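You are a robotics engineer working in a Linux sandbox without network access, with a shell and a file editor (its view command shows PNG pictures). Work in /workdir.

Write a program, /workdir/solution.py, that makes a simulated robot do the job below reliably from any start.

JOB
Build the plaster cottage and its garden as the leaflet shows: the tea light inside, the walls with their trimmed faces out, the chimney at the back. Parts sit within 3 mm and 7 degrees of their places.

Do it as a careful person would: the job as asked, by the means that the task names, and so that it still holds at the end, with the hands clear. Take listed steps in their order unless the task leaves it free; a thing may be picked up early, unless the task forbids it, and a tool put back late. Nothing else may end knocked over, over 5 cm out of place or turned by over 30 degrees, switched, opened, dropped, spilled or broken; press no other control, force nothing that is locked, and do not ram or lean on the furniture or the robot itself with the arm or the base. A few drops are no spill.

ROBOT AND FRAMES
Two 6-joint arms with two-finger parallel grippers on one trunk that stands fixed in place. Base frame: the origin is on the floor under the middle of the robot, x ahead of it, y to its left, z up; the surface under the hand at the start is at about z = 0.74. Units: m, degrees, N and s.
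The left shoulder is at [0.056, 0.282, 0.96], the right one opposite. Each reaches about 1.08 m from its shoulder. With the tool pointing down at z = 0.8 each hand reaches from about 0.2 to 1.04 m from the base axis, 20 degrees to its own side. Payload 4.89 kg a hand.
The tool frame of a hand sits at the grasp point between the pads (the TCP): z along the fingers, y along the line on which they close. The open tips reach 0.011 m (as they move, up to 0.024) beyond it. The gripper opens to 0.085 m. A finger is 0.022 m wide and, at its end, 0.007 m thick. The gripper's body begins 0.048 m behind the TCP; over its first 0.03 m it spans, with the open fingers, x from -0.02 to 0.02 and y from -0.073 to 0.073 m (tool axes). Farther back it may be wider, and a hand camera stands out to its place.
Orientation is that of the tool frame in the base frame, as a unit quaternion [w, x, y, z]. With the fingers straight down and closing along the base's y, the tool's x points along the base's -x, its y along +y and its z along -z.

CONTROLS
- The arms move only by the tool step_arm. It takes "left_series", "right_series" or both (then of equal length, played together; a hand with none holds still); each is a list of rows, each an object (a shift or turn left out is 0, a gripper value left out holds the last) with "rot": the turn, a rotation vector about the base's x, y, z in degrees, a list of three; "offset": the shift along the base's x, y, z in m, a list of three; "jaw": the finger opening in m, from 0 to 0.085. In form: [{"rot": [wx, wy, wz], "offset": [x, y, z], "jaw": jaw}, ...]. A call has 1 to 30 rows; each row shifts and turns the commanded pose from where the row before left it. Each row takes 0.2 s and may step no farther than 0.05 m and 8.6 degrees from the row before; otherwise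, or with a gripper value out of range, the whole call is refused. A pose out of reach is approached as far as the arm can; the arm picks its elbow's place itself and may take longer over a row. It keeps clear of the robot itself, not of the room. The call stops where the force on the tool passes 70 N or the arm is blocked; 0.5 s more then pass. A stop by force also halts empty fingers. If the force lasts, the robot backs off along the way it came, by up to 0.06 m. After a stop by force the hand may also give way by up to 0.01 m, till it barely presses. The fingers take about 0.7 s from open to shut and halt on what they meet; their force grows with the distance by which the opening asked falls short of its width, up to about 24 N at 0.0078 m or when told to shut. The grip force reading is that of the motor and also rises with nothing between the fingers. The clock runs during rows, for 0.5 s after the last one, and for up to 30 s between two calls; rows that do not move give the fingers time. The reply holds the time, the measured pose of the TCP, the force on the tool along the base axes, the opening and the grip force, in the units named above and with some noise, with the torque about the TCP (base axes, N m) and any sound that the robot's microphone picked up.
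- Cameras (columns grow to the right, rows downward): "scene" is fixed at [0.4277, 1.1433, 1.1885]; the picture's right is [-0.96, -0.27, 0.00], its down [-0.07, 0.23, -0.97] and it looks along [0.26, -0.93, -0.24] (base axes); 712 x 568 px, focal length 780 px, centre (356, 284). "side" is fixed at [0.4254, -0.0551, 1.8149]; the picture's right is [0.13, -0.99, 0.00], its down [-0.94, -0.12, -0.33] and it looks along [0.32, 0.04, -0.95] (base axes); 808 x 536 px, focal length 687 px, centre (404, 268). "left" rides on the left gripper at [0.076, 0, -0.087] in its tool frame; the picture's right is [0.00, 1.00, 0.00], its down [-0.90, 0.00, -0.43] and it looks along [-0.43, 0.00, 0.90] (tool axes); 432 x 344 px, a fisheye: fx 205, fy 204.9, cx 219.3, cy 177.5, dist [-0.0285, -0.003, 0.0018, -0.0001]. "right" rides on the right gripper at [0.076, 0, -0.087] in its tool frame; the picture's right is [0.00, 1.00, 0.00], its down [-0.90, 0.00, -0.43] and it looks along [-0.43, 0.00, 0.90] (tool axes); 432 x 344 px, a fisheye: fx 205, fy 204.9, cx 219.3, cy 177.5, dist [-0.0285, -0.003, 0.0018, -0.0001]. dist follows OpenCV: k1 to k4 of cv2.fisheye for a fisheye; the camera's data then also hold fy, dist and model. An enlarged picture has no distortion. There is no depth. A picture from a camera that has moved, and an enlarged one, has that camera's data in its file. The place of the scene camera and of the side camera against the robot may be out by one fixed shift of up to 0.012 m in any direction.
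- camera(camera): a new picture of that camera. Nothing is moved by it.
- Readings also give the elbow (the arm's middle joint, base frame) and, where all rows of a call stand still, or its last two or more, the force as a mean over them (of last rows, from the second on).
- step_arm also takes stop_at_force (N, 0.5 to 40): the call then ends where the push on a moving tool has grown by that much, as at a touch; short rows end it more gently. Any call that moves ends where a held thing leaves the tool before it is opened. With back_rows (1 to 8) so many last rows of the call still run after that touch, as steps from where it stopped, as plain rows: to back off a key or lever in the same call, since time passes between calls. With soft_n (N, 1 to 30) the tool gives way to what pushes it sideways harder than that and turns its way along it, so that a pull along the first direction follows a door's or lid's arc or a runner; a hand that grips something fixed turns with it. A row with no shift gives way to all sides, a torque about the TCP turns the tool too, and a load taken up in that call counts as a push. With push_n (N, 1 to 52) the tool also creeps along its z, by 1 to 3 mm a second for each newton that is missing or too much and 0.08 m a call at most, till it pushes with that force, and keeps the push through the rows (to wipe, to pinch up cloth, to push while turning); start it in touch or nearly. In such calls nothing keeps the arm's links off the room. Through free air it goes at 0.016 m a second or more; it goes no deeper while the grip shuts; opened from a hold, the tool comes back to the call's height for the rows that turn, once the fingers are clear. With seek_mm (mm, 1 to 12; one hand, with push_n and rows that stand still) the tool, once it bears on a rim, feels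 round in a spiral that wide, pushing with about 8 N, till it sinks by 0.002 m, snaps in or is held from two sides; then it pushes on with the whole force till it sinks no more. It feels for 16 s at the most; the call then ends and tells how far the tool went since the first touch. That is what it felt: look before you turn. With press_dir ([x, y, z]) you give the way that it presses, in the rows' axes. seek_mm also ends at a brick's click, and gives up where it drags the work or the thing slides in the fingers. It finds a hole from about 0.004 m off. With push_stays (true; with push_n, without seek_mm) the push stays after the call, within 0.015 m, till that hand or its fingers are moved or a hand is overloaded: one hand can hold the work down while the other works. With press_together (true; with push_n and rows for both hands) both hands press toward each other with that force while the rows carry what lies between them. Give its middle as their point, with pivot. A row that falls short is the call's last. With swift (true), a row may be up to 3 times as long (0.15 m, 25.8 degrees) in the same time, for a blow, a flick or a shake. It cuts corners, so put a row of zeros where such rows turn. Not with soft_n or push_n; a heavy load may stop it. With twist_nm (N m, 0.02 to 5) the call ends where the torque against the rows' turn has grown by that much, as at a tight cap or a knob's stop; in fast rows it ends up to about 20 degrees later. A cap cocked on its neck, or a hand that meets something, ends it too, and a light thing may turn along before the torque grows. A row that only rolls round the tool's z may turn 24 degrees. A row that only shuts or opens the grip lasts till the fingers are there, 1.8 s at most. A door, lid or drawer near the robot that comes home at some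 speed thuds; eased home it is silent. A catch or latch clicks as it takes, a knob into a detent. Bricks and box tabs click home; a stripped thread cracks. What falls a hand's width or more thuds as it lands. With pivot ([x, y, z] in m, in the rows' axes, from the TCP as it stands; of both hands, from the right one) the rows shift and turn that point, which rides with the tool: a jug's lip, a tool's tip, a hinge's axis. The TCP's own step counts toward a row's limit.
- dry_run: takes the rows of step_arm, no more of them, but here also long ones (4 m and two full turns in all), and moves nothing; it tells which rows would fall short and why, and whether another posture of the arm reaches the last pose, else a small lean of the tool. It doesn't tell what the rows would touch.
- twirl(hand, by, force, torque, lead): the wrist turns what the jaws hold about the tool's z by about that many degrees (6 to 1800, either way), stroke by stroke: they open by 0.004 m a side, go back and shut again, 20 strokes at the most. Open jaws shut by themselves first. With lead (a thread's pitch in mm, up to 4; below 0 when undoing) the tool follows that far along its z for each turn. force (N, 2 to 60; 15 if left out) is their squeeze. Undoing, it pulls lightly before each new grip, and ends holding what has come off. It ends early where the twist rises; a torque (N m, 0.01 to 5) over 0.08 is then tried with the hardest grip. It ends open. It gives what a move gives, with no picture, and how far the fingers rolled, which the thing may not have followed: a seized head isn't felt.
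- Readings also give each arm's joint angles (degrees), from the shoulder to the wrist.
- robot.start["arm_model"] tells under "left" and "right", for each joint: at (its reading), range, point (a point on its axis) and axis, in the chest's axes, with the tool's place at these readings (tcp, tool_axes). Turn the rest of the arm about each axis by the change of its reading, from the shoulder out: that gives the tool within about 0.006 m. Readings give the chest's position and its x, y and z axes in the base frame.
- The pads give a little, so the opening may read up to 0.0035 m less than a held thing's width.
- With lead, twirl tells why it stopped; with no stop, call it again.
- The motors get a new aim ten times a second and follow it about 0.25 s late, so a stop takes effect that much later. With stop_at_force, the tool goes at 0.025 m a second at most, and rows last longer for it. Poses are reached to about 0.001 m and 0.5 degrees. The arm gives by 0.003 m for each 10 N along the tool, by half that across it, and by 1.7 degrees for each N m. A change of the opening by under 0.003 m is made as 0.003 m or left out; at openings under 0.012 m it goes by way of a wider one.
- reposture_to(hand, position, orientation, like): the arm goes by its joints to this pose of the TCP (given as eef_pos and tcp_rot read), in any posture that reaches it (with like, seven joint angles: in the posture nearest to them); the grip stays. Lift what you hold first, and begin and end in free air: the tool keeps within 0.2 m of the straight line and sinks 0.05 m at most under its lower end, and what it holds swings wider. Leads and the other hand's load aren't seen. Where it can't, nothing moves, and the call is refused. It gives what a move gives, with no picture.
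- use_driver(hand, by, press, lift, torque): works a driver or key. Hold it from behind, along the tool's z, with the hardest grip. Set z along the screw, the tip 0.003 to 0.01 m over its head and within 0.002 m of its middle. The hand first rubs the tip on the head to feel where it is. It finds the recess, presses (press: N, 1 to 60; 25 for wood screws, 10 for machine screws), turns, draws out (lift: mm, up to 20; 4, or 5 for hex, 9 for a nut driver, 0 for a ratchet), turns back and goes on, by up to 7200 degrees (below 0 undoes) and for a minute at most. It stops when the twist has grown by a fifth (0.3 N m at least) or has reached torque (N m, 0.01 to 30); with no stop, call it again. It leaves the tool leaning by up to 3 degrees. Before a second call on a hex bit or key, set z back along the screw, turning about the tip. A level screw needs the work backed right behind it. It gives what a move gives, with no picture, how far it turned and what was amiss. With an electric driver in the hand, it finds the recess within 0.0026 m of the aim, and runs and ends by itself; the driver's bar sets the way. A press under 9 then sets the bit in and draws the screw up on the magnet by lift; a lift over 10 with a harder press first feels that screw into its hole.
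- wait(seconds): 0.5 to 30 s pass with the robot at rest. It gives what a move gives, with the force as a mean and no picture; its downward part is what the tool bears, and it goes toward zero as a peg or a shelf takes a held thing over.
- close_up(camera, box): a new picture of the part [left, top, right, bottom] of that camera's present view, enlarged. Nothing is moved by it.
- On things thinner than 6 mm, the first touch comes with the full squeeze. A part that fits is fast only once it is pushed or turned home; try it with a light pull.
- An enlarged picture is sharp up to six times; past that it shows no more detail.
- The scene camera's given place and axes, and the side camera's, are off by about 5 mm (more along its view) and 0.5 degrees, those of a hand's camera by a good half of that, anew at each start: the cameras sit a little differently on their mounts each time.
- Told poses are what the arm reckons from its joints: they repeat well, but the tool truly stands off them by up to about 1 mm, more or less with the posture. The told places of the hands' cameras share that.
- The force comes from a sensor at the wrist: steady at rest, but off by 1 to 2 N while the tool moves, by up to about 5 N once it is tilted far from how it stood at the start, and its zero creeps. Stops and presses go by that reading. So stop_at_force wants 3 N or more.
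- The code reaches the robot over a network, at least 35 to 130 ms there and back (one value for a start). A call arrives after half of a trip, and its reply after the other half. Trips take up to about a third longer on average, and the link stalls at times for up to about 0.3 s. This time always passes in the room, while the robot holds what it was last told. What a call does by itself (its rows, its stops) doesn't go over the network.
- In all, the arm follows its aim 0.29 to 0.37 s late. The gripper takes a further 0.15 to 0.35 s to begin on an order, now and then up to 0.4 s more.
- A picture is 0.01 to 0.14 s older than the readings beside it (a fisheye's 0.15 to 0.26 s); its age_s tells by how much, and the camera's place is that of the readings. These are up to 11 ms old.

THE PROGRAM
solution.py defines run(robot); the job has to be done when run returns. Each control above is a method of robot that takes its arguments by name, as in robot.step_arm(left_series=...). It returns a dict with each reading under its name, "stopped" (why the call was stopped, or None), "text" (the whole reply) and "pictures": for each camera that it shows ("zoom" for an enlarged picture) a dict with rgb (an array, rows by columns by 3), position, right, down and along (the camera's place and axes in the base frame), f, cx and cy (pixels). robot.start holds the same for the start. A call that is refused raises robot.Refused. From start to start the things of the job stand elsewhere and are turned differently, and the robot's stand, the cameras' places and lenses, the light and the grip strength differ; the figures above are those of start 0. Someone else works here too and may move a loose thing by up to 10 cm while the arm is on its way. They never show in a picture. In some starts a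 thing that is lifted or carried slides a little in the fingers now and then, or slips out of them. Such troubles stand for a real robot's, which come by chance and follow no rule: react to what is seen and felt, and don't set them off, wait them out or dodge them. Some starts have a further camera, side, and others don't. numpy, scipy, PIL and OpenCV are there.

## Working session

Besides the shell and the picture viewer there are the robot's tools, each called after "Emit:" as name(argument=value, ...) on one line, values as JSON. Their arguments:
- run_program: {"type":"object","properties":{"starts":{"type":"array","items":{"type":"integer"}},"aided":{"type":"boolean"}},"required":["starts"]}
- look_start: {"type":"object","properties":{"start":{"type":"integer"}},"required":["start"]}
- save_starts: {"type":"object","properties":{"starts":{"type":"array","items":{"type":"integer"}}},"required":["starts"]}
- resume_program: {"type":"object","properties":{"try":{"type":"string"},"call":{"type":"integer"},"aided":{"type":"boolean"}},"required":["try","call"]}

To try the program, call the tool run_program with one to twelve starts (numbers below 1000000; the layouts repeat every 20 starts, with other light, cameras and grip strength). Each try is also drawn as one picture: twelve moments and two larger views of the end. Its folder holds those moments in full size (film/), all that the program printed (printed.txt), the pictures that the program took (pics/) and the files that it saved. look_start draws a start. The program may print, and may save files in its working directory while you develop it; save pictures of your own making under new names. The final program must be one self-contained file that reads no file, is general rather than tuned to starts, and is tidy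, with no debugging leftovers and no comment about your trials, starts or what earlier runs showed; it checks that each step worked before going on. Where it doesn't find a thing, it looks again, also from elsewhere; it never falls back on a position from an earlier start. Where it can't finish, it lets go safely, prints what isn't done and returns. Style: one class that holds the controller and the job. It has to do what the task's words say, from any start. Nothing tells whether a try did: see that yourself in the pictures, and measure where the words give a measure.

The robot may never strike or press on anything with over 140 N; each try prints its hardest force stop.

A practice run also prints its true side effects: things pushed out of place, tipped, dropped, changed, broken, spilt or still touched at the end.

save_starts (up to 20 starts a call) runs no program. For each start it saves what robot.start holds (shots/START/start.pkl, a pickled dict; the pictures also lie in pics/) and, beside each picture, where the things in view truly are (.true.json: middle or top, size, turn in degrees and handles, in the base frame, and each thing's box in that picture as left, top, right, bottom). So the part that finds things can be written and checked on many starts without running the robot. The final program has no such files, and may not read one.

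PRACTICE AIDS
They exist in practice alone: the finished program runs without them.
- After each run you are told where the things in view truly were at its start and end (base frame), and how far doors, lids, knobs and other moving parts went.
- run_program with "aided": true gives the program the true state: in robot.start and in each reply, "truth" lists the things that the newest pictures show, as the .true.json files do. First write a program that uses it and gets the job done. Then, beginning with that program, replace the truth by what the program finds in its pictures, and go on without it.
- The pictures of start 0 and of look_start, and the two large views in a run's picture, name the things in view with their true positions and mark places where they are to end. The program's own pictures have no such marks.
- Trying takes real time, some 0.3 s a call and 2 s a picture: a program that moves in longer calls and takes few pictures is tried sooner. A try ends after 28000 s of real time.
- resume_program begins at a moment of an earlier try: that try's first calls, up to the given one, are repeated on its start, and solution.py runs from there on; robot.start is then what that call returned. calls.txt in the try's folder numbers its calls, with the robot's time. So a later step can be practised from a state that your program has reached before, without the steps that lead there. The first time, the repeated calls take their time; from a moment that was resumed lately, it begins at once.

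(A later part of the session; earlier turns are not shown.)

```bash
cd /workdir && ls && wc -l src/*.py && cat mk.sh dev.py
```

```text
cal0.pkl
cottage.py
dev.py
dump.py
explib.py
fake.py
m.png
m1.png
m_scene0.png
m_scene1.png
m_side0.png
m_side1.png
mk.sh
mont.py
pics
rect.py
runs
shots
solution.py
src
start0
t1.py
t10.py
t2.py
t3.py
t4.py
t5.py
t6.py
t7.py
t8.py
t9.py
tmp
truths.py
z_spy.py
z_survey.py
  182 src/a_geom.py
  176 src/b_models.py
  247 src/c_vision.py
   12 src/d_find.py
   98 src/e_arm.py
  158 src/h_robot.py
  873 total
#!/bin/bash
cd /workdir; cat src/[a-y]_*.py $1 > solution.py; python3 -c "import solution" && wc -l solution.py
import glob,pickle,time,importlib,sys,os
os.chdir('/workdir')
open('cottage.py','w').write(''.join(open(f).read() for f in sorted(glob.glob('src/[a-y]_*.py'))))
from cottage import *
np.set_printoptions(precision=2,suppress=True,linewidth=180)
def load(f): return pickle.load(open(f,'rb'))
def overlay(view,shape,T,blockers=(),k=2):
    im=cv2.resize(np.clip(view.rgb,0,255).astype(np.uint8),None,fx=k,fy=k,interpolation=cv2.INTER_CUBIC)
    P,px,n=visible_edges(view,shape,T,blockers)
    if len(P):
      t,w=nearest_peaks(*edge_peaks(view,px,n,4),np.zeros(len(P)),1.5)
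      for (u,v),ww in zip(px,w): cv2.circle(im,(int(((u+.5)*k-.5)*16),int(((v+.5)*k-.5)*16)),16,(0,255,255) if ww>.25 else (255,0,255),-1,cv2.LINE_AA,4)
    return im
def show(ims,cols,w=None,name='m.png'):
    if w: ims=[cv2.resize(i,(w,w*i.shape[0]//i.shape[1]),interpolation=cv2.INTER_AREA) for i in ims]
    H=max(i.shape[0] for i in ims); W=max(i.shape[1] for i in ims); ims=[np.pad(i,((0,H-i.shape[0]),(0,W-i.shape[1]),(0,0))) for i in ims]
    while len(ims)%cols: ims.append(ims[0]*0)
    cv2.imwrite(name,np.vstack([np.hstack(ims[r:r+cols]) for r in range(0,len(ims),cols)])[...,::-1])
def desc(T): return np.r_[T[:3,3]*1000,np.cross(UP,T[:3,2])[:2]/DEG,heading(T)/DEG]
def view_of(f,mount=None):
    p=load(f); v=make_view(p,p['mount'] if mount is None else mount,p['balance']); v.tool=p['tool']; v.fingers=(v.tool,gripper(p['jaw']).planes,2*MM); v.p=p; v.f=f; return v
def rgb8(v): return np.clip(v.rgb,0,255).astype(np.uint8)
def label(im,t):
    im=np.ascontiguousarray(im); cv2.putText(im,t,(3,14),0,0.5,(0,0,0),3); cv2.putText(im,t,(3,14),0,0.5,(255,255,0),1); return im
```

```bash
cd /workdir && cat src/a_geom.py src/b_models.py
```

```text
"""Builds the plaster cottage and its garden with two arms and their hand cameras.

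Every thing is a small solid model. Colours say roughly where it stands and its edges say exactly
where. For each part a planner picks a hand and a grip that reach both ends of the move clear of
everything else, by way of a resting place where no single grip does.
"""
from functools import lru_cache
from itertools import product
from types import SimpleNamespace as Record

import cv2
import numpy as np
from scipy.spatial import ConvexHull
from scipy.spatial.transform import Rotation

MM = 0.001
DEG = np.pi / 180
UP = np.array([0.0, 0.0, 1.0])
HANDS = ("right", "left")


# ---------------------------------------------------------------- poses (4 x 4 matrices)

def pose(position=(0, 0, 0), turn=(0, 0, 0)):
    result = np.eye(4)
    result[:3, :3] = Rotation.from_rotvec(np.array(turn, float)).as_matrix()
    result[:3, 3] = position
    return result


def upright(x, y, z, yaw=0.0):
    return pose((x, y, z), (0, 0, yaw))


def invert(frame):
    return np.linalg.inv(frame)


def carry(frame, points):
    return np.asarray(points) @ frame[:3, :3].T + frame[:3, 3]


def shifted(frame, offset):
    return pose(offset) @ frame


def turn_between(first, second):
    """Rotation vector, in outer axes, that takes the first pose to the second."""
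    return Rotation.from_matrix(second[:3, :3] @ first[:3, :3].T).as_rotvec()


def heading(frame):
    return np.arctan2(frame[1, 0], frame[0, 0])


def wrap(angle, period=2 * np.pi):
    return (angle + period / 2) % period - period / 2


def length(vectors):
    return np.linalg.norm(vectors, axis=-1)


def unit(vectors):
    return vectors / np.maximum(length(vectors), 1e-12)[..., None]


def pointing_down(yaw=0.0, lean=0.0):
    """Tool axes with the camera toward the robot at yaw 0; lean swings the fingers away from the camera."""
    return pose(turn=(0, 0, yaw)) @ pose(turn=(0, np.pi - lean, 0))


# ---------------------------------------------------------------- solid models (drawn in mm, kept in m)

def box(xs, ys, zs):
    return np.array(list(product(xs, ys, zs)), float)


def slab(outline, ys):
    return np.array([(x, y, z) for x, z in outline for y in ys], float)


def post(outline, zs):
    return np.array([(x, y, z) for x, y in outline for z in zs], float)


def oval(x, y, rx, ry=None, count=32):
    angles = np.arange(count) * 2 * np.pi / count
    return np.c_[x + rx * np.cos(angles), y + (ry or rx) * np.sin(angles)]


def oblong(x, y, half_x, half_y, corner=0.0):
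    signs = [(1, 1), (-1, 1), (-1, -1), (1, -1)]
    steps = np.linspace(0, np.pi / 2, 7) if corner else [0.0]
    return np.array([(x + sx * (half_x - corner) + corner * np.cos(k * np.pi / 2 + a),
                      y + sy * (half_y - corner) + corner * np.sin(k * np.pi / 2 + a))
                     for k, (sx, sy) in enumerate(signs) for a in steps])


def lathe(profile):
    return np.vstack([post(oval(0, 0, radius), [z]) for radius, z in profile])


def ring_edges(points, normal):
    """Edges (from, to, normal, normal, only as an outline) of a flat painted figure."""
    return [(a, b, normal, normal, False) for a, b in zip(points, np.roll(points, -1, axis=0))]


def hull_planes(points):
    """Rows (normal, offset) of the faces of a convex piece; negative values are inside."""
    return np.unique(np.round(ConvexHull(points).equations, 6), axis=0)


def outside(planes, points):
    """Roughly how far points lie outside a convex piece."""
    return (points @ planes[:, :3].T + planes[:, 3]).max(axis=-1)


def hull_edges(points):
    hull = ConvexHull(points)
    edges = []
    for face, (corners, neighbours) in enumerate(zip(hull.simplices, hull.neighbors)):
        for k, other in enumerate(neighbours):
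            first, second = hull.equations[face, :3], hull.equations[other, :3]
            if other > face and first @ second < np.cos(DEG):
                a, b = points[np.delete(corners, k)]
                edges.append((a, b, first, second, first @ second > np.cos(40 * DEG)))
    return edges


def sample_edges(edges, spacing):
    """Rows (point, direction, normal, normal, only as an outline) spread along the edges."""
    rows = []
    for a, b, first, second, outline_only in edges:
        a, b = np.array(a, float), np.array(b, float)
        count = max(1, round(length(b - a) / spacing))
        rows += [np.r_[a + (b - a) * (k + 0.5) / count, unit(b - a), first, second, outline_only] for k in range(count)]
    return np.array(rows).reshape(-1, 13)


def sample_faces(points, count):
    """Rows (point, normal) spread over the surface of a convex piece."""
    hull = ConvexHull(points)
    corners = points[hull.simplices]
    areas = length(np.cross(corners[:, 1] - corners[:, 0], corners[:, 2] - corners[:, 0]))
    faces = np.searchsorted(np.cumsum(areas) / areas.sum(), (np.arange(count) + 0.5) / count)
    shares = np.random.default_rng(0).dirichlet((1, 1, 1), count)
    return np.c_[np.einsum("nk,nkd->nd", shares, corners[faces]), hull.equations[faces, :3]]


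def spots(points, normal):
    return np.c_[points, np.tile(normal, (len(points), 1))]


def make_shape(pieces, spacing, colours=(), painted=(), drawn=(), hidden=(), rounded=False):
    """A model of convex pieces.

    colours names the colour of the first pieces, painted adds (colour, spots) and drawn further edges;
    the hidden pieces take up room but lend no edges, and a rounded thing shows only its outline.
    """
    planes = [hull_planes(piece) for piece in pieces]

    def on_the_surface(rows, index):
        for other, faces in enumerate(planes):
            if other != index:
                rows = rows[outside(faces, rows[:, :3]) > 0.05]
        return rows

    edges = np.vstack([on_the_surface(sample_edges(hull_edges(piece), spacing), k) for k, piece in enumerate(pieces)]
                      + [sample_edges(drawn, spacing)])
    marks = {}
    for k, colour in enumerate(colours):
        marks.setdefault(colour, []).append(on_the_surface(sample_faces(pieces[k], 160), k))
    for colour, rows in painted:
        marks.setdefault(colour, []).append(rows)
    solid = [piece * MM for piece in (*pieces, *hidden)]
    corners = np.vstack(solid)
    middle = (corners.min(axis=0) + corners.max(axis=0)) / 2
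    return Record(points=edges[:, :3] * MM, directions=edges[:, 3:6], first=edges[:, 6:9], second=edges[:, 9:12],
                  outline_only=(edges[:, 12] > 0) | rounded, pieces=solid, planes=[hull_planes(piece) for piece in solid],
                  marks={colour: np.vstack(rows) * [MM, MM, MM, 1, 1, 1] for colour, rows in marks.items()},
                  corners=corners, middle=middle, radius=length(corners - middle).max())


# ---------------------------------------------------------------- the kit
# A thing's origin is the middle of its foot. A panel is wide along x and has its trimmed face toward -y;
# the base has its path toward -y, the roof its peg toward +y and the frog its eyes toward +y.

PLATE, POND, FLOOR = 16.0, 12.0, 8.0
SLOT_SIZES = {"gable": (23, 6), "wall": (19, 6), "fence": (26, 5)}
RIDGE_TOP, ROOF_SEAT, PEG = 71.0, 53.5, 34.0
LEAFLET_LEAN = 30 * DEG
FRONT = np.array([0.0, -1.0, 0.0])

# Each place of the leaflet: kind of part, then x, y, z (mm) and turn (degrees) on the base.
PLACES = {
    "tea light": ("light", 0, 28, FLOOR, 0),
    "back gable": ("heart gable", 0, 68, FLOOR, 180),
    "front gable": ("door gable", 0, -12, FLOOR, 0),
    "left wall": ("wall", -35, 28, FLOOR, -90),
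    "right wall": ("wall", 35, 28, FLOOR, 90),
    "roof": ("roof", 0, 28, ROOF_SEAT, 0),
    "chimney": ("chimney", 0, 28 + PEG, ROOF_SEAT + RIDGE_TOP, 0),
    "left tree": ("tree", -86, 52, FLOOR, 0),
    "right tree": ("tree", 86, 52, FLOOR, 0),
    "frog": ("frog", 78, -22, POND, 0),
    "toadstool": ("toadstool", -80, -22, FLOOR, 0),
    "left fence": ("fence", -52, -70, FLOOR, 0),
    "right fence": ("fence", 52, -70, FLOOR, 0),
}
RACK_SLOTS = [(size, x, y) for size, y in (("gable", 65), ("wall", 0), ("fence", -65)) for x in (56, -56)]


def base_shape():
    slots = [oblong(0, y, 23, 6) for y in (68, -12)] + [oblong(x, 28, 6, 19) for x in (-35, 35)]
    slots += [oblong(x, -70, 26, 5) for x in (-52, 52)]
    holes = slots + [oval(0, 28, 18.8), oval(-86, 52, 14.7), oval(86, 52, 14.7), oval(-80, -22, 11.7)]
    pond = oval(78, -22, 22)
    stones = [oval(1, -29, 10, 6.6), oval(-3, -46, 10.6, 7.1), oval(3, -62, 9.2, 6.1), oval(-1, -77, 9.5, 6.4)]
    drawn = [edge for figure in (*holes, pond, *stones) for edge in ring_edges(post(figure, [PLATE]), UP)]
    lawn = np.array([(x, y) for x in np.linspace(-104, 104, 20) for y in np.linspace(-78, 78, 15)])
    for figure in (*holes, pond, *stones):
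        lawn = lawn[outside(hull_planes(post(figure, (-9, 9))), post(lawn, [0])) > 2]
    painted = [("green", spots(post(lawn, [PLATE]), UP)), ("blue", spots(post(oval(78, -22, 15, count=12), [POND]), UP)),
               ("not green", spots(post([figure.mean(axis=0) for figure in (*holes, *stones)], [PLATE - 3]), UP))]
    return make_shape([post(oblong(0, 0, 115, 88, 20), (0, PLATE))], 3, painted=painted, drawn=drawn)


def rack_shape():
    wood = post([(x, y) for x in np.linspace(-93, 93, 12) for y in np.linspace(-78, 78, 10)], [PLATE])
    around = post([(x, y) for x in np.linspace(-108, 108, 13) for y in np.linspace(-93, 93, 11) if abs(x) > 100 or abs(y) > 85], [PLATE])
    drawn = [edge for size, x, y in RACK_SLOTS for edge in ring_edges(post(oblong(x, y, *SLOT_SIZES[size]), [PLATE]), UP)]
    return make_shape([post(oblong(0, 0, 100, 85, 4), (0, PLATE))], 3, drawn=drawn,
                      painted=[("wood", spots(wood, UP)), ("not wood", spots(around, UP))])


def gable_shape(door):
    body = [(-40, 8), (40, 8), (40, 58), (0, 98), (-40, 58)]
    trim = [(-35.3, 12.7), (35.3, 12.7), (35.3, 56), (0, 91.4), (-35.3, 56)]
    if door:
        figure = ("blue", spots(slab(oval(0, 28, 7, 11, 10), [-5]), FRONT))
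    else:
        figure = ("red", spots(slab([(s * x, z) for x, z in ((17, 51), (15, 44), (9, 36), (3, 31)) for s in (1, -1)], [-5]), FRONT))
    return make_shape([slab(body, (-5, 5)), box((-22, 22), (-5, 5), (0.3, 8))], 1.5, painted=[figure],
                      drawn=ring_edges(slab(trim, [-5.1]), FRONT))


def wall_shape():
    shutters = [oblong(x, 33, 5.5, 12) for x in (-18.5, 18.5)]
    blue = slab([(x, z) for x in (-21, -16, 16, 21) for z in (27, 33, 39)], [-5])
    return make_shape([box((-34, 34), (-5, 5), (8, 56)), box((-18, 18), (-5, 5), (0.3, 8))], 1.5,
                      painted=[("blue", spots(blue, FRONT))],
                      drawn=[edge for figure in shutters for edge in ring_edges(slab(figure, [-5.1]), FRONT)])


def fence_shape():
    pickets = [slab([(x - 4.5, 8), (x + 4.5, 8), (x + 4.5, 34), (x, 39), (x - 4.5, 34)], (-4, 4)) for x in range(-26, 27, 13)]
    rails = [box((-26, 26), (-4, 4), (8, 13)), box((-26, 26), (-4, 4), (24, 29)), box((-25, 25), (-4, 4), (0.3, 8))]
    return make_shape(pickets + rails, 1.2, ["grey"] * len(pickets))


def roof_shape():
    slopes = [slab([(0, 52.5), (s * 52.5, 0), (s * 57, 0), (s * 57, 4.3), (0, 61.3)], (-54, 54)) for s in (-1, 1)]
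    ridge = box((-11, 11), (-54, 54), (51, RIDGE_TOP))
    peg = box((-5, 5), (PEG - 5, PEG + 5), (RIDGE_TOP, 80))
    return make_shape([*slopes, ridge, peg], 2, ["red", "red", "red", "grey"])


def chimney_shape():
    flue = oblong(0, 0, 5.7, 5.7)
    painted = [("dark", spots(post(oblong(0, 0, 2, 2), [28]), UP)), ("grey", spots(post(oblong(0, 0, 9, 9), [28]), UP))]
    return make_shape([box((-10.5, 10.5), (-10.5, 10.5), (0.5, 22)), box((-12.4, 12.4), (-12.4, 12.4), (22, 27.7))], 1,
                      painted=painted, drawn=ring_edges(post(flue, [28]), UP))


def light_shape():
    flame = lathe([(2, 19), (4.2, 23), (4.2, 26), (2.5, 31), (0.6, 35)])
    return make_shape([flame, lathe([(18, 0), (18, 18.8)])], 1.5, ["amber", "grey"])


def tree_shape():
    crown = lathe([(12, 24), (16.5, 30), (16.5, 48), (11.5, 57), (5, 64)])
    return make_shape([crown, lathe([(14, 0), (14, 14)]), lathe([(5, 14), (5, 24)])], 1.5, ["leaf"], rounded=True)


def toadstool_shape():
    cap = lathe([(16, 20), (16, 27.5), (13, 33), (7, 36)])
    return make_shape([cap, lathe([(11, 0), (11, 12), (9, 20)])], 1.5, ["red"], rounded=True)


def frog_shape():
    outlines = [oval(0, 0, 19.2, 11.3), oval(-5.9, 10.6, 6.2, count=20), oval(5.9, 10.6, 6.2, count=20)]
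    return make_shape([post(outline, (0.3, 8.5)) for outline in outlines], 1.2, ["lime"] * 3, rounded=True,
                      hidden=[post(oval(0, 2, 16, 12, 8), (8, 12))])


def leaflet_shape():
    """The origin is the middle of the sheet's lower edge."""
    def on_sheet(points, behind=0):
        return carry(pose(turn=(-LEAFLET_LEAN, 0, 0)), slab(points, np.atleast_1d(behind)))

    facing = carry(pose(turn=(-LEAFLET_LEAN, 0, 0)), FRONT)
    lawns = [(x + dx, z) for x, z in ((-150, 222), (-50, 205), (50, 208), (150, 208), (-150, 112), (50, 112), (150, 112),
                                      (-150, 28), (-30, 32), (125, 22)) for dx in (-22, 22)]
    paper = [(x, z) for x in (-195, -100, 0, 100, 195) for z in (150, 165)] + [(x, 50) for x in (-100, 50, 190)]
    return make_shape([on_sheet(oblong(0, 154, 210, 154), (0, 2))], 6,
                      painted=[("pale green", spots(on_sheet(lawns), facing)), ("grey", spots(on_sheet(paper), facing))],
                      drawn=ring_edges(on_sheet(oblong(0, 141, 200, 133)), facing))


SHAPES = {"base": base_shape(), "rack": rack_shape(), "leaflet": leaflet_shape(), "door gable": gable_shape(True),
          "heart gable": gable_shape(False), "wall": wall_shape(), "fence": fence_shape(), "roof": roof_shape(),
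          "chimney": chimney_shape(), "light": light_shape(), "tree": tree_shape(), "toadstool": toadstool_shape(),
          "frog": frog_shape()}


# ---------------------------------------------------------------- the gripper (tool axes)

PAD_HALF, WIDEST = 11 * MM, 85 * MM
CAMERA_PLACE = np.array([0.076, 0, -0.087])


def tip_reach(opening):
    """How far the finger tips reach beyond the TCP."""
    return np.sqrt(0.0575 ** 2 - (opening / 2 - 0.0057) ** 2) - 0.033


def gripper_pieces(opening):
    """Convex pieces of the hand at this opening, the two pads first."""
    inner, tip = opening / 2 / MM, tip_reach(opening) / MM
    knuckle = (61 + opening / MM * 0.1, -63 - opening / MM * 0.2)
    pad = [(side * x, tip - back) for x, back in ((8.5, 0), (11, 2.5), (11, 37.5)) for side in (1, -1)]
    outlines = [(7.5, [(inner + 7, tip - 6), (inner + 11, tip - 6), (inner + 13.5, tip - 13), (inner + 14, tip - 37), (inner + 7, tip - 37)]),
                (14, [(inner + 2, tip - 37.5), (inner + 15, tip - 35), (inner + 31, tip - 49), (inner + 31, tip - 57), (inner + 2, tip - 57)]),
                (19.5, [(inner + 1, tip - 42), (inner + 13, tip - 42), (20, -78), (7, -78)]),
                (12, [(inner + 31, tip - 49), knuckle, (knuckle[0] - 8, knuckle[1] - 8), (30, -88), (inner + 20, tip - 52)])]
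    pieces = [slab(pad, (side * inner, side * (inner + 7.5))) for side in (1, -1)]
    pieces += [np.array([(x, side * y, z) for y, z in outline for x in (-half, half)])
               for half, outline in outlines for side in (1, -1)]
    pieces += [np.vstack([box((-20, 20), (-36, 36), [-63]), post(oval(0, 0, 39, count=12), (-85, -150))]),
               post(oval(0, 0, 45, count=12), (-150, -290)), box((-62, -35), (-20, 20), (-115, -68)),
               np.vstack([box((62, 96), (-15, 15), (-112, -78)), box([35], (-6, 6), (-120, -100))])]
    return [piece * MM for piece in pieces]


@lru_cache(maxsize=None)
def gripper_model(millimetres):
    """Points on the hand's skin, and the planes of the pieces that its own camera sees."""
    pieces = gripper_pieces(millimetres * MM)
    skin = []
    for k, piece in enumerate(pieces):
        spacing = 4 * MM if k < 4 else 7 * MM if k < 10 else 14 * MM
        skin += [piece, sample_edges(hull_edges(piece), spacing)[:, :3], sample_faces(piece, int(ConvexHull(piece).area / spacing ** 2 / 2))[:, :3]]
    return Record(skin=np.vstack(skin), planes=[hull_planes(piece) for piece in pieces[:11]])


def gripper(opening):
    return gripper_model(round(min(opening, WIDEST) / MM))
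```

```bash
cd /workdir && cat src/c_vision.py src/d_find.py
```

```text
# ---------------------------------------------------------------- pictures

# Hue (from, to, in degrees) and least saturation of each colour, once the table is made grey.
HUES = {"green": (88, 135, 0.22), "pale green": (60, 140, 0.10), "leaf": (112, 165, 0.30), "lime": (58, 94, 0.45),
        "red": (-22, 19, 0.42), "amber": (22, 58, 0.28), "wood": (18, 66, 0.13), "blue": (185, 240, 0.25)}


def make_view(picture, mount, balance):
    """A picture with its camera's pose; mount corrects the told pose and balance the colour cast."""
    told = np.eye(4)
    told[:3, :3] = Rotation.from_matrix(np.c_[picture["right"], picture["down"], picture["along"]]).as_matrix()
    told[:3, 3] = picture["position"]
    rgb = np.asarray(picture["rgb"], np.float32) * np.asarray(balance, np.float32)
    tones = cv2.GaussianBlur(rgb @ np.float32([[0.3, 1.0, 0.4], [0.5, -1.0, 0.4], [0.2, 0.0, -0.8]]), (0, 0), 0.8)
    slopes = [cv2.Scharr(tones, cv2.CV_32F, *order, scale=1 / 32) for order in ((1, 0), (0, 1))]
    grain = float(np.median(length(np.dstack(slopes))))
    return Record(rgb=rgb, told=told, camera=told @ mount, slopes=slopes, grain=max(grain, 0.35), masks={},
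                  hsv=cv2.cvtColor(cv2.GaussianBlur(rgb, (0, 0), 0.8), cv2.COLOR_RGB2HSV),
                  size=np.array(rgb.shape[1::-1]), focal=np.array([picture["f"], picture.get("fy", picture["f"])]),
                  centre=np.array([picture["cx"], picture["cy"]]) - 0.5,
                  bend=np.array(picture["dist"]) if picture.get("model") == "fisheye" else None)


def bent(angles, bend):
    return angles * np.polyval([*bend[::-1], 1], angles ** 2)


def project(view, points):
    local = carry(invert(view.camera), points)
    if view.bend is None:
        flat = local[..., :2] / np.maximum(local[..., 2:], 1e-4)
    else:
        flat = unit(local[..., :2]) * bent(np.arctan2(length(local[..., :2]), local[..., 2]), view.bend)[..., None]
    return flat * view.focal + view.centre


def rays(view, pixels):
    flat = (np.asarray(pixels, float) - view.centre) / view.focal
    if view.bend is None:
        angles = np.arctan(length(flat))
    else:
        angles = length(flat)
        for _ in range(8):
            angles = angles + length(flat) - bent(angles, view.bend)
    return np.concatenate([unit(flat) * np.sin(angles)[..., None], np.cos(angles)[..., None]], -1) @ view.camera[:3, :3].T


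def on_level(view, pixels, height):
    """Where the rays of the pixels meet a level plane."""
    ways = rays(view, pixels)
    return view.camera[:3, 3] + ways * ((height - view.camera[2, 3]) / np.minimum(ways[..., 2:], -1e-3))


def in_view(view, pixels, border=2):
    return ((pixels > border) & (pixels < view.size - 1 - border)).all(axis=-1)


def read(image, pixels):
    """Values of an image at a table of pixels."""
    return cv2.remap(image, np.asarray(pixels, np.float32), None, cv2.INTER_LINEAR, borderMode=cv2.BORDER_REPLICATE)


def colour_mask(view, colour):
    """From 0 to 1, how well each pixel has the colour."""
    if colour not in view.masks:
        hue, saturation, value = cv2.split(view.hsv)
        if colour.startswith("not "):
            mask = 1 - colour_mask(view, colour[4:])
        elif colour == "dark":
            mask = np.clip((0.55 - value / cv2.dilate(value, np.ones((3, 3)), iterations=20)) / 0.15, 0, 1)
        elif colour == "grey":
            mask = np.clip((0.30 - saturation) / 0.08, 0, 1) * np.clip((value - 55) / 20, 0, 1)
        else:
            low, high, least = HUES[colour]
            inside = (high - low) / 2 - np.abs(wrap(hue - (low + high) / 2, 360))
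            mask = np.clip(inside / 6 + 0.5, 0, 1) * np.clip((saturation / least - 0.75) * 2, 0, 1) * (value > 25)
        view.masks[colour] = mask.astype(np.float32)
    return view.masks[colour]


def covered(eye, points, planes, margin):
    """Which points a convex piece, grown by the margin, hides from the eye."""
    at_point = points @ planes[:, :3].T + planes[:, 3] - margin
    change = (eye - points) @ planes[:, :3].T
    crossing = -at_point / np.where(np.abs(change) < 1e-9, 1e-9, change)
    enter = np.where(change < -1e-9, crossing, 0).max(axis=1)
    leave = np.where(change >= -1e-9, crossing, 1).min(axis=1)
    return enter < np.minimum(leave, 1)


def unhidden(view, points, blockers):
    """Which points are in the picture and behind none of the blockers (pose, planes, margin)."""
    seen = in_view(view, project(view, points))
    for frame, pieces, margin in blockers:
        back = invert(frame)
        eye, local = carry(back, view.camera[:3, 3]), carry(back, points)
        for planes in pieces:
            seen[seen] = ~covered(eye, local[seen], planes, margin)
    return seen


def colour_score(view, shape, frames, blockers=()):
    """For each pose, how well the shape's colours lie on the picture's: the mean and the worst of them."""
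    frames = np.asarray(frames)
    scores = []
    for colour, marks in shape.marks.items():
        points = marks[:, :3] @ frames[:, :3, :3].transpose(0, 2, 1) + frames[:, None, :3, 3]
        normals = marks[:, 3:] @ frames[:, :3, :3].transpose(0, 2, 1)
        pixels = project(view, points)
        seen = ((unit(view.camera[:3, 3] - points) * normals).sum(axis=-1) > 0.15) & in_view(view, pixels)
        if blockers:
            seen &= unhidden(view, points.reshape(-1, 3), blockers).reshape(seen.shape)
        hits = (read(colour_mask(view, colour), pixels) * seen).sum(axis=1)
        scores.append((hits + 0.05) / (seen.sum(axis=1) + 0.1))
    return np.mean(scores, axis=0), np.min(scores, axis=0)


# ---------------------------------------------------------------- fitting a shape to the edges in a picture

def visible_edges(view, shape, frame, blockers):
    """The shape's edge samples that the view shows: their points, pixels and normals in the picture."""
    toward = unit(carry(invert(frame), view.camera[:3, 3]) - shape.points)
    first, second = (toward * shape.first).sum(axis=1), (toward * shape.second).sum(axis=1)
    chosen = np.flatnonzero(np.where(shape.outline_only, first * second < 0, np.maximum(first, second) > 0.03))
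    own = [(frame, shape.planes, -0.1 * MM)] if len(shape.planes) > 1 else []
    chosen = chosen[unhidden(view, carry(frame, shape.points[chosen]), [*own, *blockers])]
    points = carry(frame, shape.points[chosen])
    pixels = project(view, points)
    along = project(view, points + shape.directions[chosen] @ frame[:3, :3].T * MM) - pixels
    scale = view.focal[0] * MM / length(points - view.camera[:3, 3])
    keep = length(along) > 0.25 * scale
    return points[keep], pixels[keep], unit(along[keep])[:, ::-1] * [1, -1]


def edge_peaks(view, pixels, normals, reach):
    """Offsets and strengths (0 to 1) of the picture's edges along each normal, one column for each pixel step."""
    steps = np.arange(-reach - 3, reach + 4)
    at = pixels[:, None] + steps[None, :, None] * normals[:, None]
    beside = normals[:, None, ::-1] * [1.5, -1.5]
    dx, dy = (sum(read(slope, at + k * beside) for k in (-1, 0, 1)) / 3 for slope in view.slopes)
    nx, ny = normals[:, None, :1], normals[:, None, 1:]
    across, along = length(dx * nx + dy * ny), length(dy * nx - dx * ny)
    before, here, after = across[:, 2:-4], across[:, 3:-3], across[:, 4:-2]
    sharp = here - np.minimum(across[:, :-6], across[:, 6:]) - view.grain
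    peak = (here >= before) & (here > after) & (here > 2 * along[:, 3:-3]) & (sharp > 0) & in_view(view, at[:, 3:-3])
    offsets = steps[3:-3] + 0.5 * (before - after) / np.minimum(before - 2 * here + after, -1e-6) * peak
    return offsets, np.where(peak, sharp / (np.abs(sharp) + 3 * view.grain), 0)


def motion(view, points, pixels, normals, pivot):
    """Pixels by which each edge sample moves across its edge, for each shift and turn in the pivot's axes."""
    axes = pivot[:3, :3].T
    ways = [np.broadcast_to(axis, points.shape) for axis in axes] + [np.cross(axis, points - pivot[:3, 3]) for axis in axes]
    return np.stack([((project(view, points + 1e-5 * way) - pixels) * normals).sum(axis=1) / 1e-5 for way in ways], axis=1)


def nearest_peaks(offsets, strengths, expected, width):
    """For each sample the offset of its likeliest edge, and a weight that fades with the distance."""
    weights = strengths * np.exp(-0.5 * ((offsets - expected[:, None]) / width) ** 2)
    best = weights.argmax(axis=1)[:, None]
    return np.take_along_axis(offsets, best, 1)[:, 0], np.take_along_axis(weights, best, 1)[:, 0]


def best_guess(offsets, strengths, moves, spans):
    """Of many changes within the spans, the one that lays most samples on edges."""
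    count = min(5000, 25 ** len(spans))
    guesses = np.random.default_rng(0).uniform(-1, 1, (count, len(spans))) * spans
    guesses[0] = 0
    width = max(1.0, 0.7 * float(np.sqrt(((moves * spans) ** 2).sum(axis=1).mean())) / count ** (1 / len(spans)))
    reach = offsets.shape[1] // 2
    worth = np.zeros_like(strengths)
    for step in range(-int(2.5 * width) - 1, int(2.5 * width) + 2):
        worth = np.maximum(worth, np.roll(strengths, step, axis=1) * np.exp(-0.5 * (step / width) ** 2))
    columns = np.clip(np.rint(guesses @ moves.T).astype(int) + reach, 0, 2 * reach)
    scores = worth[np.arange(len(moves)), columns].mean(axis=1) * (1 - 0.03 * ((guesses / spans) ** 2).mean(axis=1))
    return guesses[scores.argmax()], width


def fit(view, shape, start, spans, blockers=(), pivot=None):
    """The pose near start at which the shape's edges lie on the picture's.

    spans gives how far it may shift and turn along the pivot's axes (upright through the shape if left out);
    a span of 0 locks that freedom. share tells how much of the visible edge was found.
    """
    spans = np.array(spans, float)
    free = spans > 0
    pivot = pose(carry(start, shape.middle)) if pivot is None else pivot
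    change = np.zeros(6)
    found = Record(pose=start, share=0.0, count=0, change=change)
    for scope in (1, 0.3, 0, 0):
        points, pixels, normals = visible_edges(view, shape, found.pose, blockers)
        if len(points) < 12:
            return Record(pose=start, share=0.0, count=0, change=np.zeros(6))
        moves = motion(view, points, pixels, normals, pivot @ pose(change[:3]))[:, free]
        reach = int(min(80, np.percentile(np.abs(moves) @ spans[free], 90) * scope)) + 4
        offsets, strengths = edge_peaks(view, pixels, normals, reach)
        step, width = best_guess(offsets, strengths, moves, spans[free] * scope) if scope else (np.zeros(free.sum()), 1.0)
        prior = np.diag((2 / spans[free]) ** 2)
        for width in (1.5 * width, width, max(0.9, width / 2), max(0.9, width / 2)):
            target, weights = nearest_peaks(offsets, strengths, moves @ step, width)
            step = np.linalg.solve((moves.T * weights) @ moves + prior, (moves.T * weights) @ target - prior @ change[free])
        change[free] += step
        target, weights = nearest_peaks(offsets, strengths, moves @ step, 1.5)
        found = Record(pose=pivot @ pose(change[:3], change[3:]) @ invert(pivot) @ start, change=change,
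                       share=float(np.minimum(weights / 0.5, 1).mean()), count=len(points))
    return found


def calibrate(views, shape, frame, mount, table, blockers):
    """The camera's true seat on its hand, and the shape's pose, from several views of it standing on the table."""
    prior = np.diag(1 / np.array([3 * MM] * 3 + [0.4 * DEG] * 3 + [0.05, 0.05, 1.0 * MM, 1e-6, 1e-6, 0.2]) ** 2)
    sightings = []
    for view, hiding in zip(views, blockers):
        view.camera = view.told @ mount
        seen = fit(view, shape, frame, [9 * MM, 9 * MM, 5 * MM, 0, 0, 2 * DEG], hiding).pose
        seen = fit(view, shape, seen, [1.5 * MM, 1.5 * MM, 3 * MM, DEG, DEG, DEG / 2], hiding)
        if seen.share > 0.4:
            points, pixels, normals = visible_edges(view, shape, seen.pose, hiding)
            target, weights = nearest_peaks(*edge_peaks(view, pixels, normals, 4), np.zeros(len(points)), 1.0)
            sightings.append((view, carry(invert(seen.pose), points), pixels + normals * target[:, None], normals, weights))
    for _ in range(4 if sightings else 0):
        known = np.r_[mount[:3, 3], turn_between(np.eye(4), mount), 0, 0, frame[2, 3] - table, np.cross(UP, frame[:3, 2])[:2], 0]
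        matrix, side = prior.copy(), -prior @ known
        for view, local, goal, normals, weights in sightings:
            view.camera = view.told @ mount
            points = carry(frame, local)
            pixels = project(view, points)
            moves = np.c_[-motion(view, points, pixels, normals, view.camera), motion(view, points, pixels, normals, pose(frame[:3, 3]))]
            weights = weights * 150 / weights.sum()
            matrix += (moves.T * weights) @ moves
            side += (moves.T * weights) @ ((goal - pixels) * normals).sum(axis=1)
        step = np.linalg.solve(matrix, side)
        mount = mount @ pose(step[:3], step[3:6])
        frame = pose(frame[:3, 3] + step[6:9], step[9:]) @ pose(-frame[:3, 3]) @ frame
    return mount, frame, len(sightings)


def colour_balance(view, table, tint):
    """Gains for red, green and blue that give the table its usual tint."""
    pixels = project(view, box(np.linspace(0.58, 1.0, 22), np.linspace(-0.55, 0.55, 56), [table]))
    colours = read(view.rgb, pixels[in_view(view, pixels, 30)][None])[0]
    colours = colours[(colours.min(axis=1) > 50) & (colours.max(axis=1) < 250)]
    if len(colours) < 50:
        return np.ones(3)
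    return tint / np.median(colours / colours[:, 1:2], axis=0)


# ---------------------------------------------------------------- finding things

def table_end(view, table):
    """The y of the straight dark step where the table ends on the right, or None."""
    ys = np.arange(-0.45, -1.1, -0.003)
    points = box(np.linspace(0.66, 1.16, 40), ys, [table])
    brightness = np.log(read(view.rgb, project(view, points).reshape(40, -1, 2)).mean(axis=2) + 10)
    seen = unhidden(view, points, [view.fingers]).reshape(40, -1)
    steps = np.median((brightness[:, :-4] - brightness[:, 4:]) * (seen[:, :-4] & seen[:, 4:]), axis=0)
    return ys[steps.argmax() + 2] if steps.max() > 0.06 else None
```

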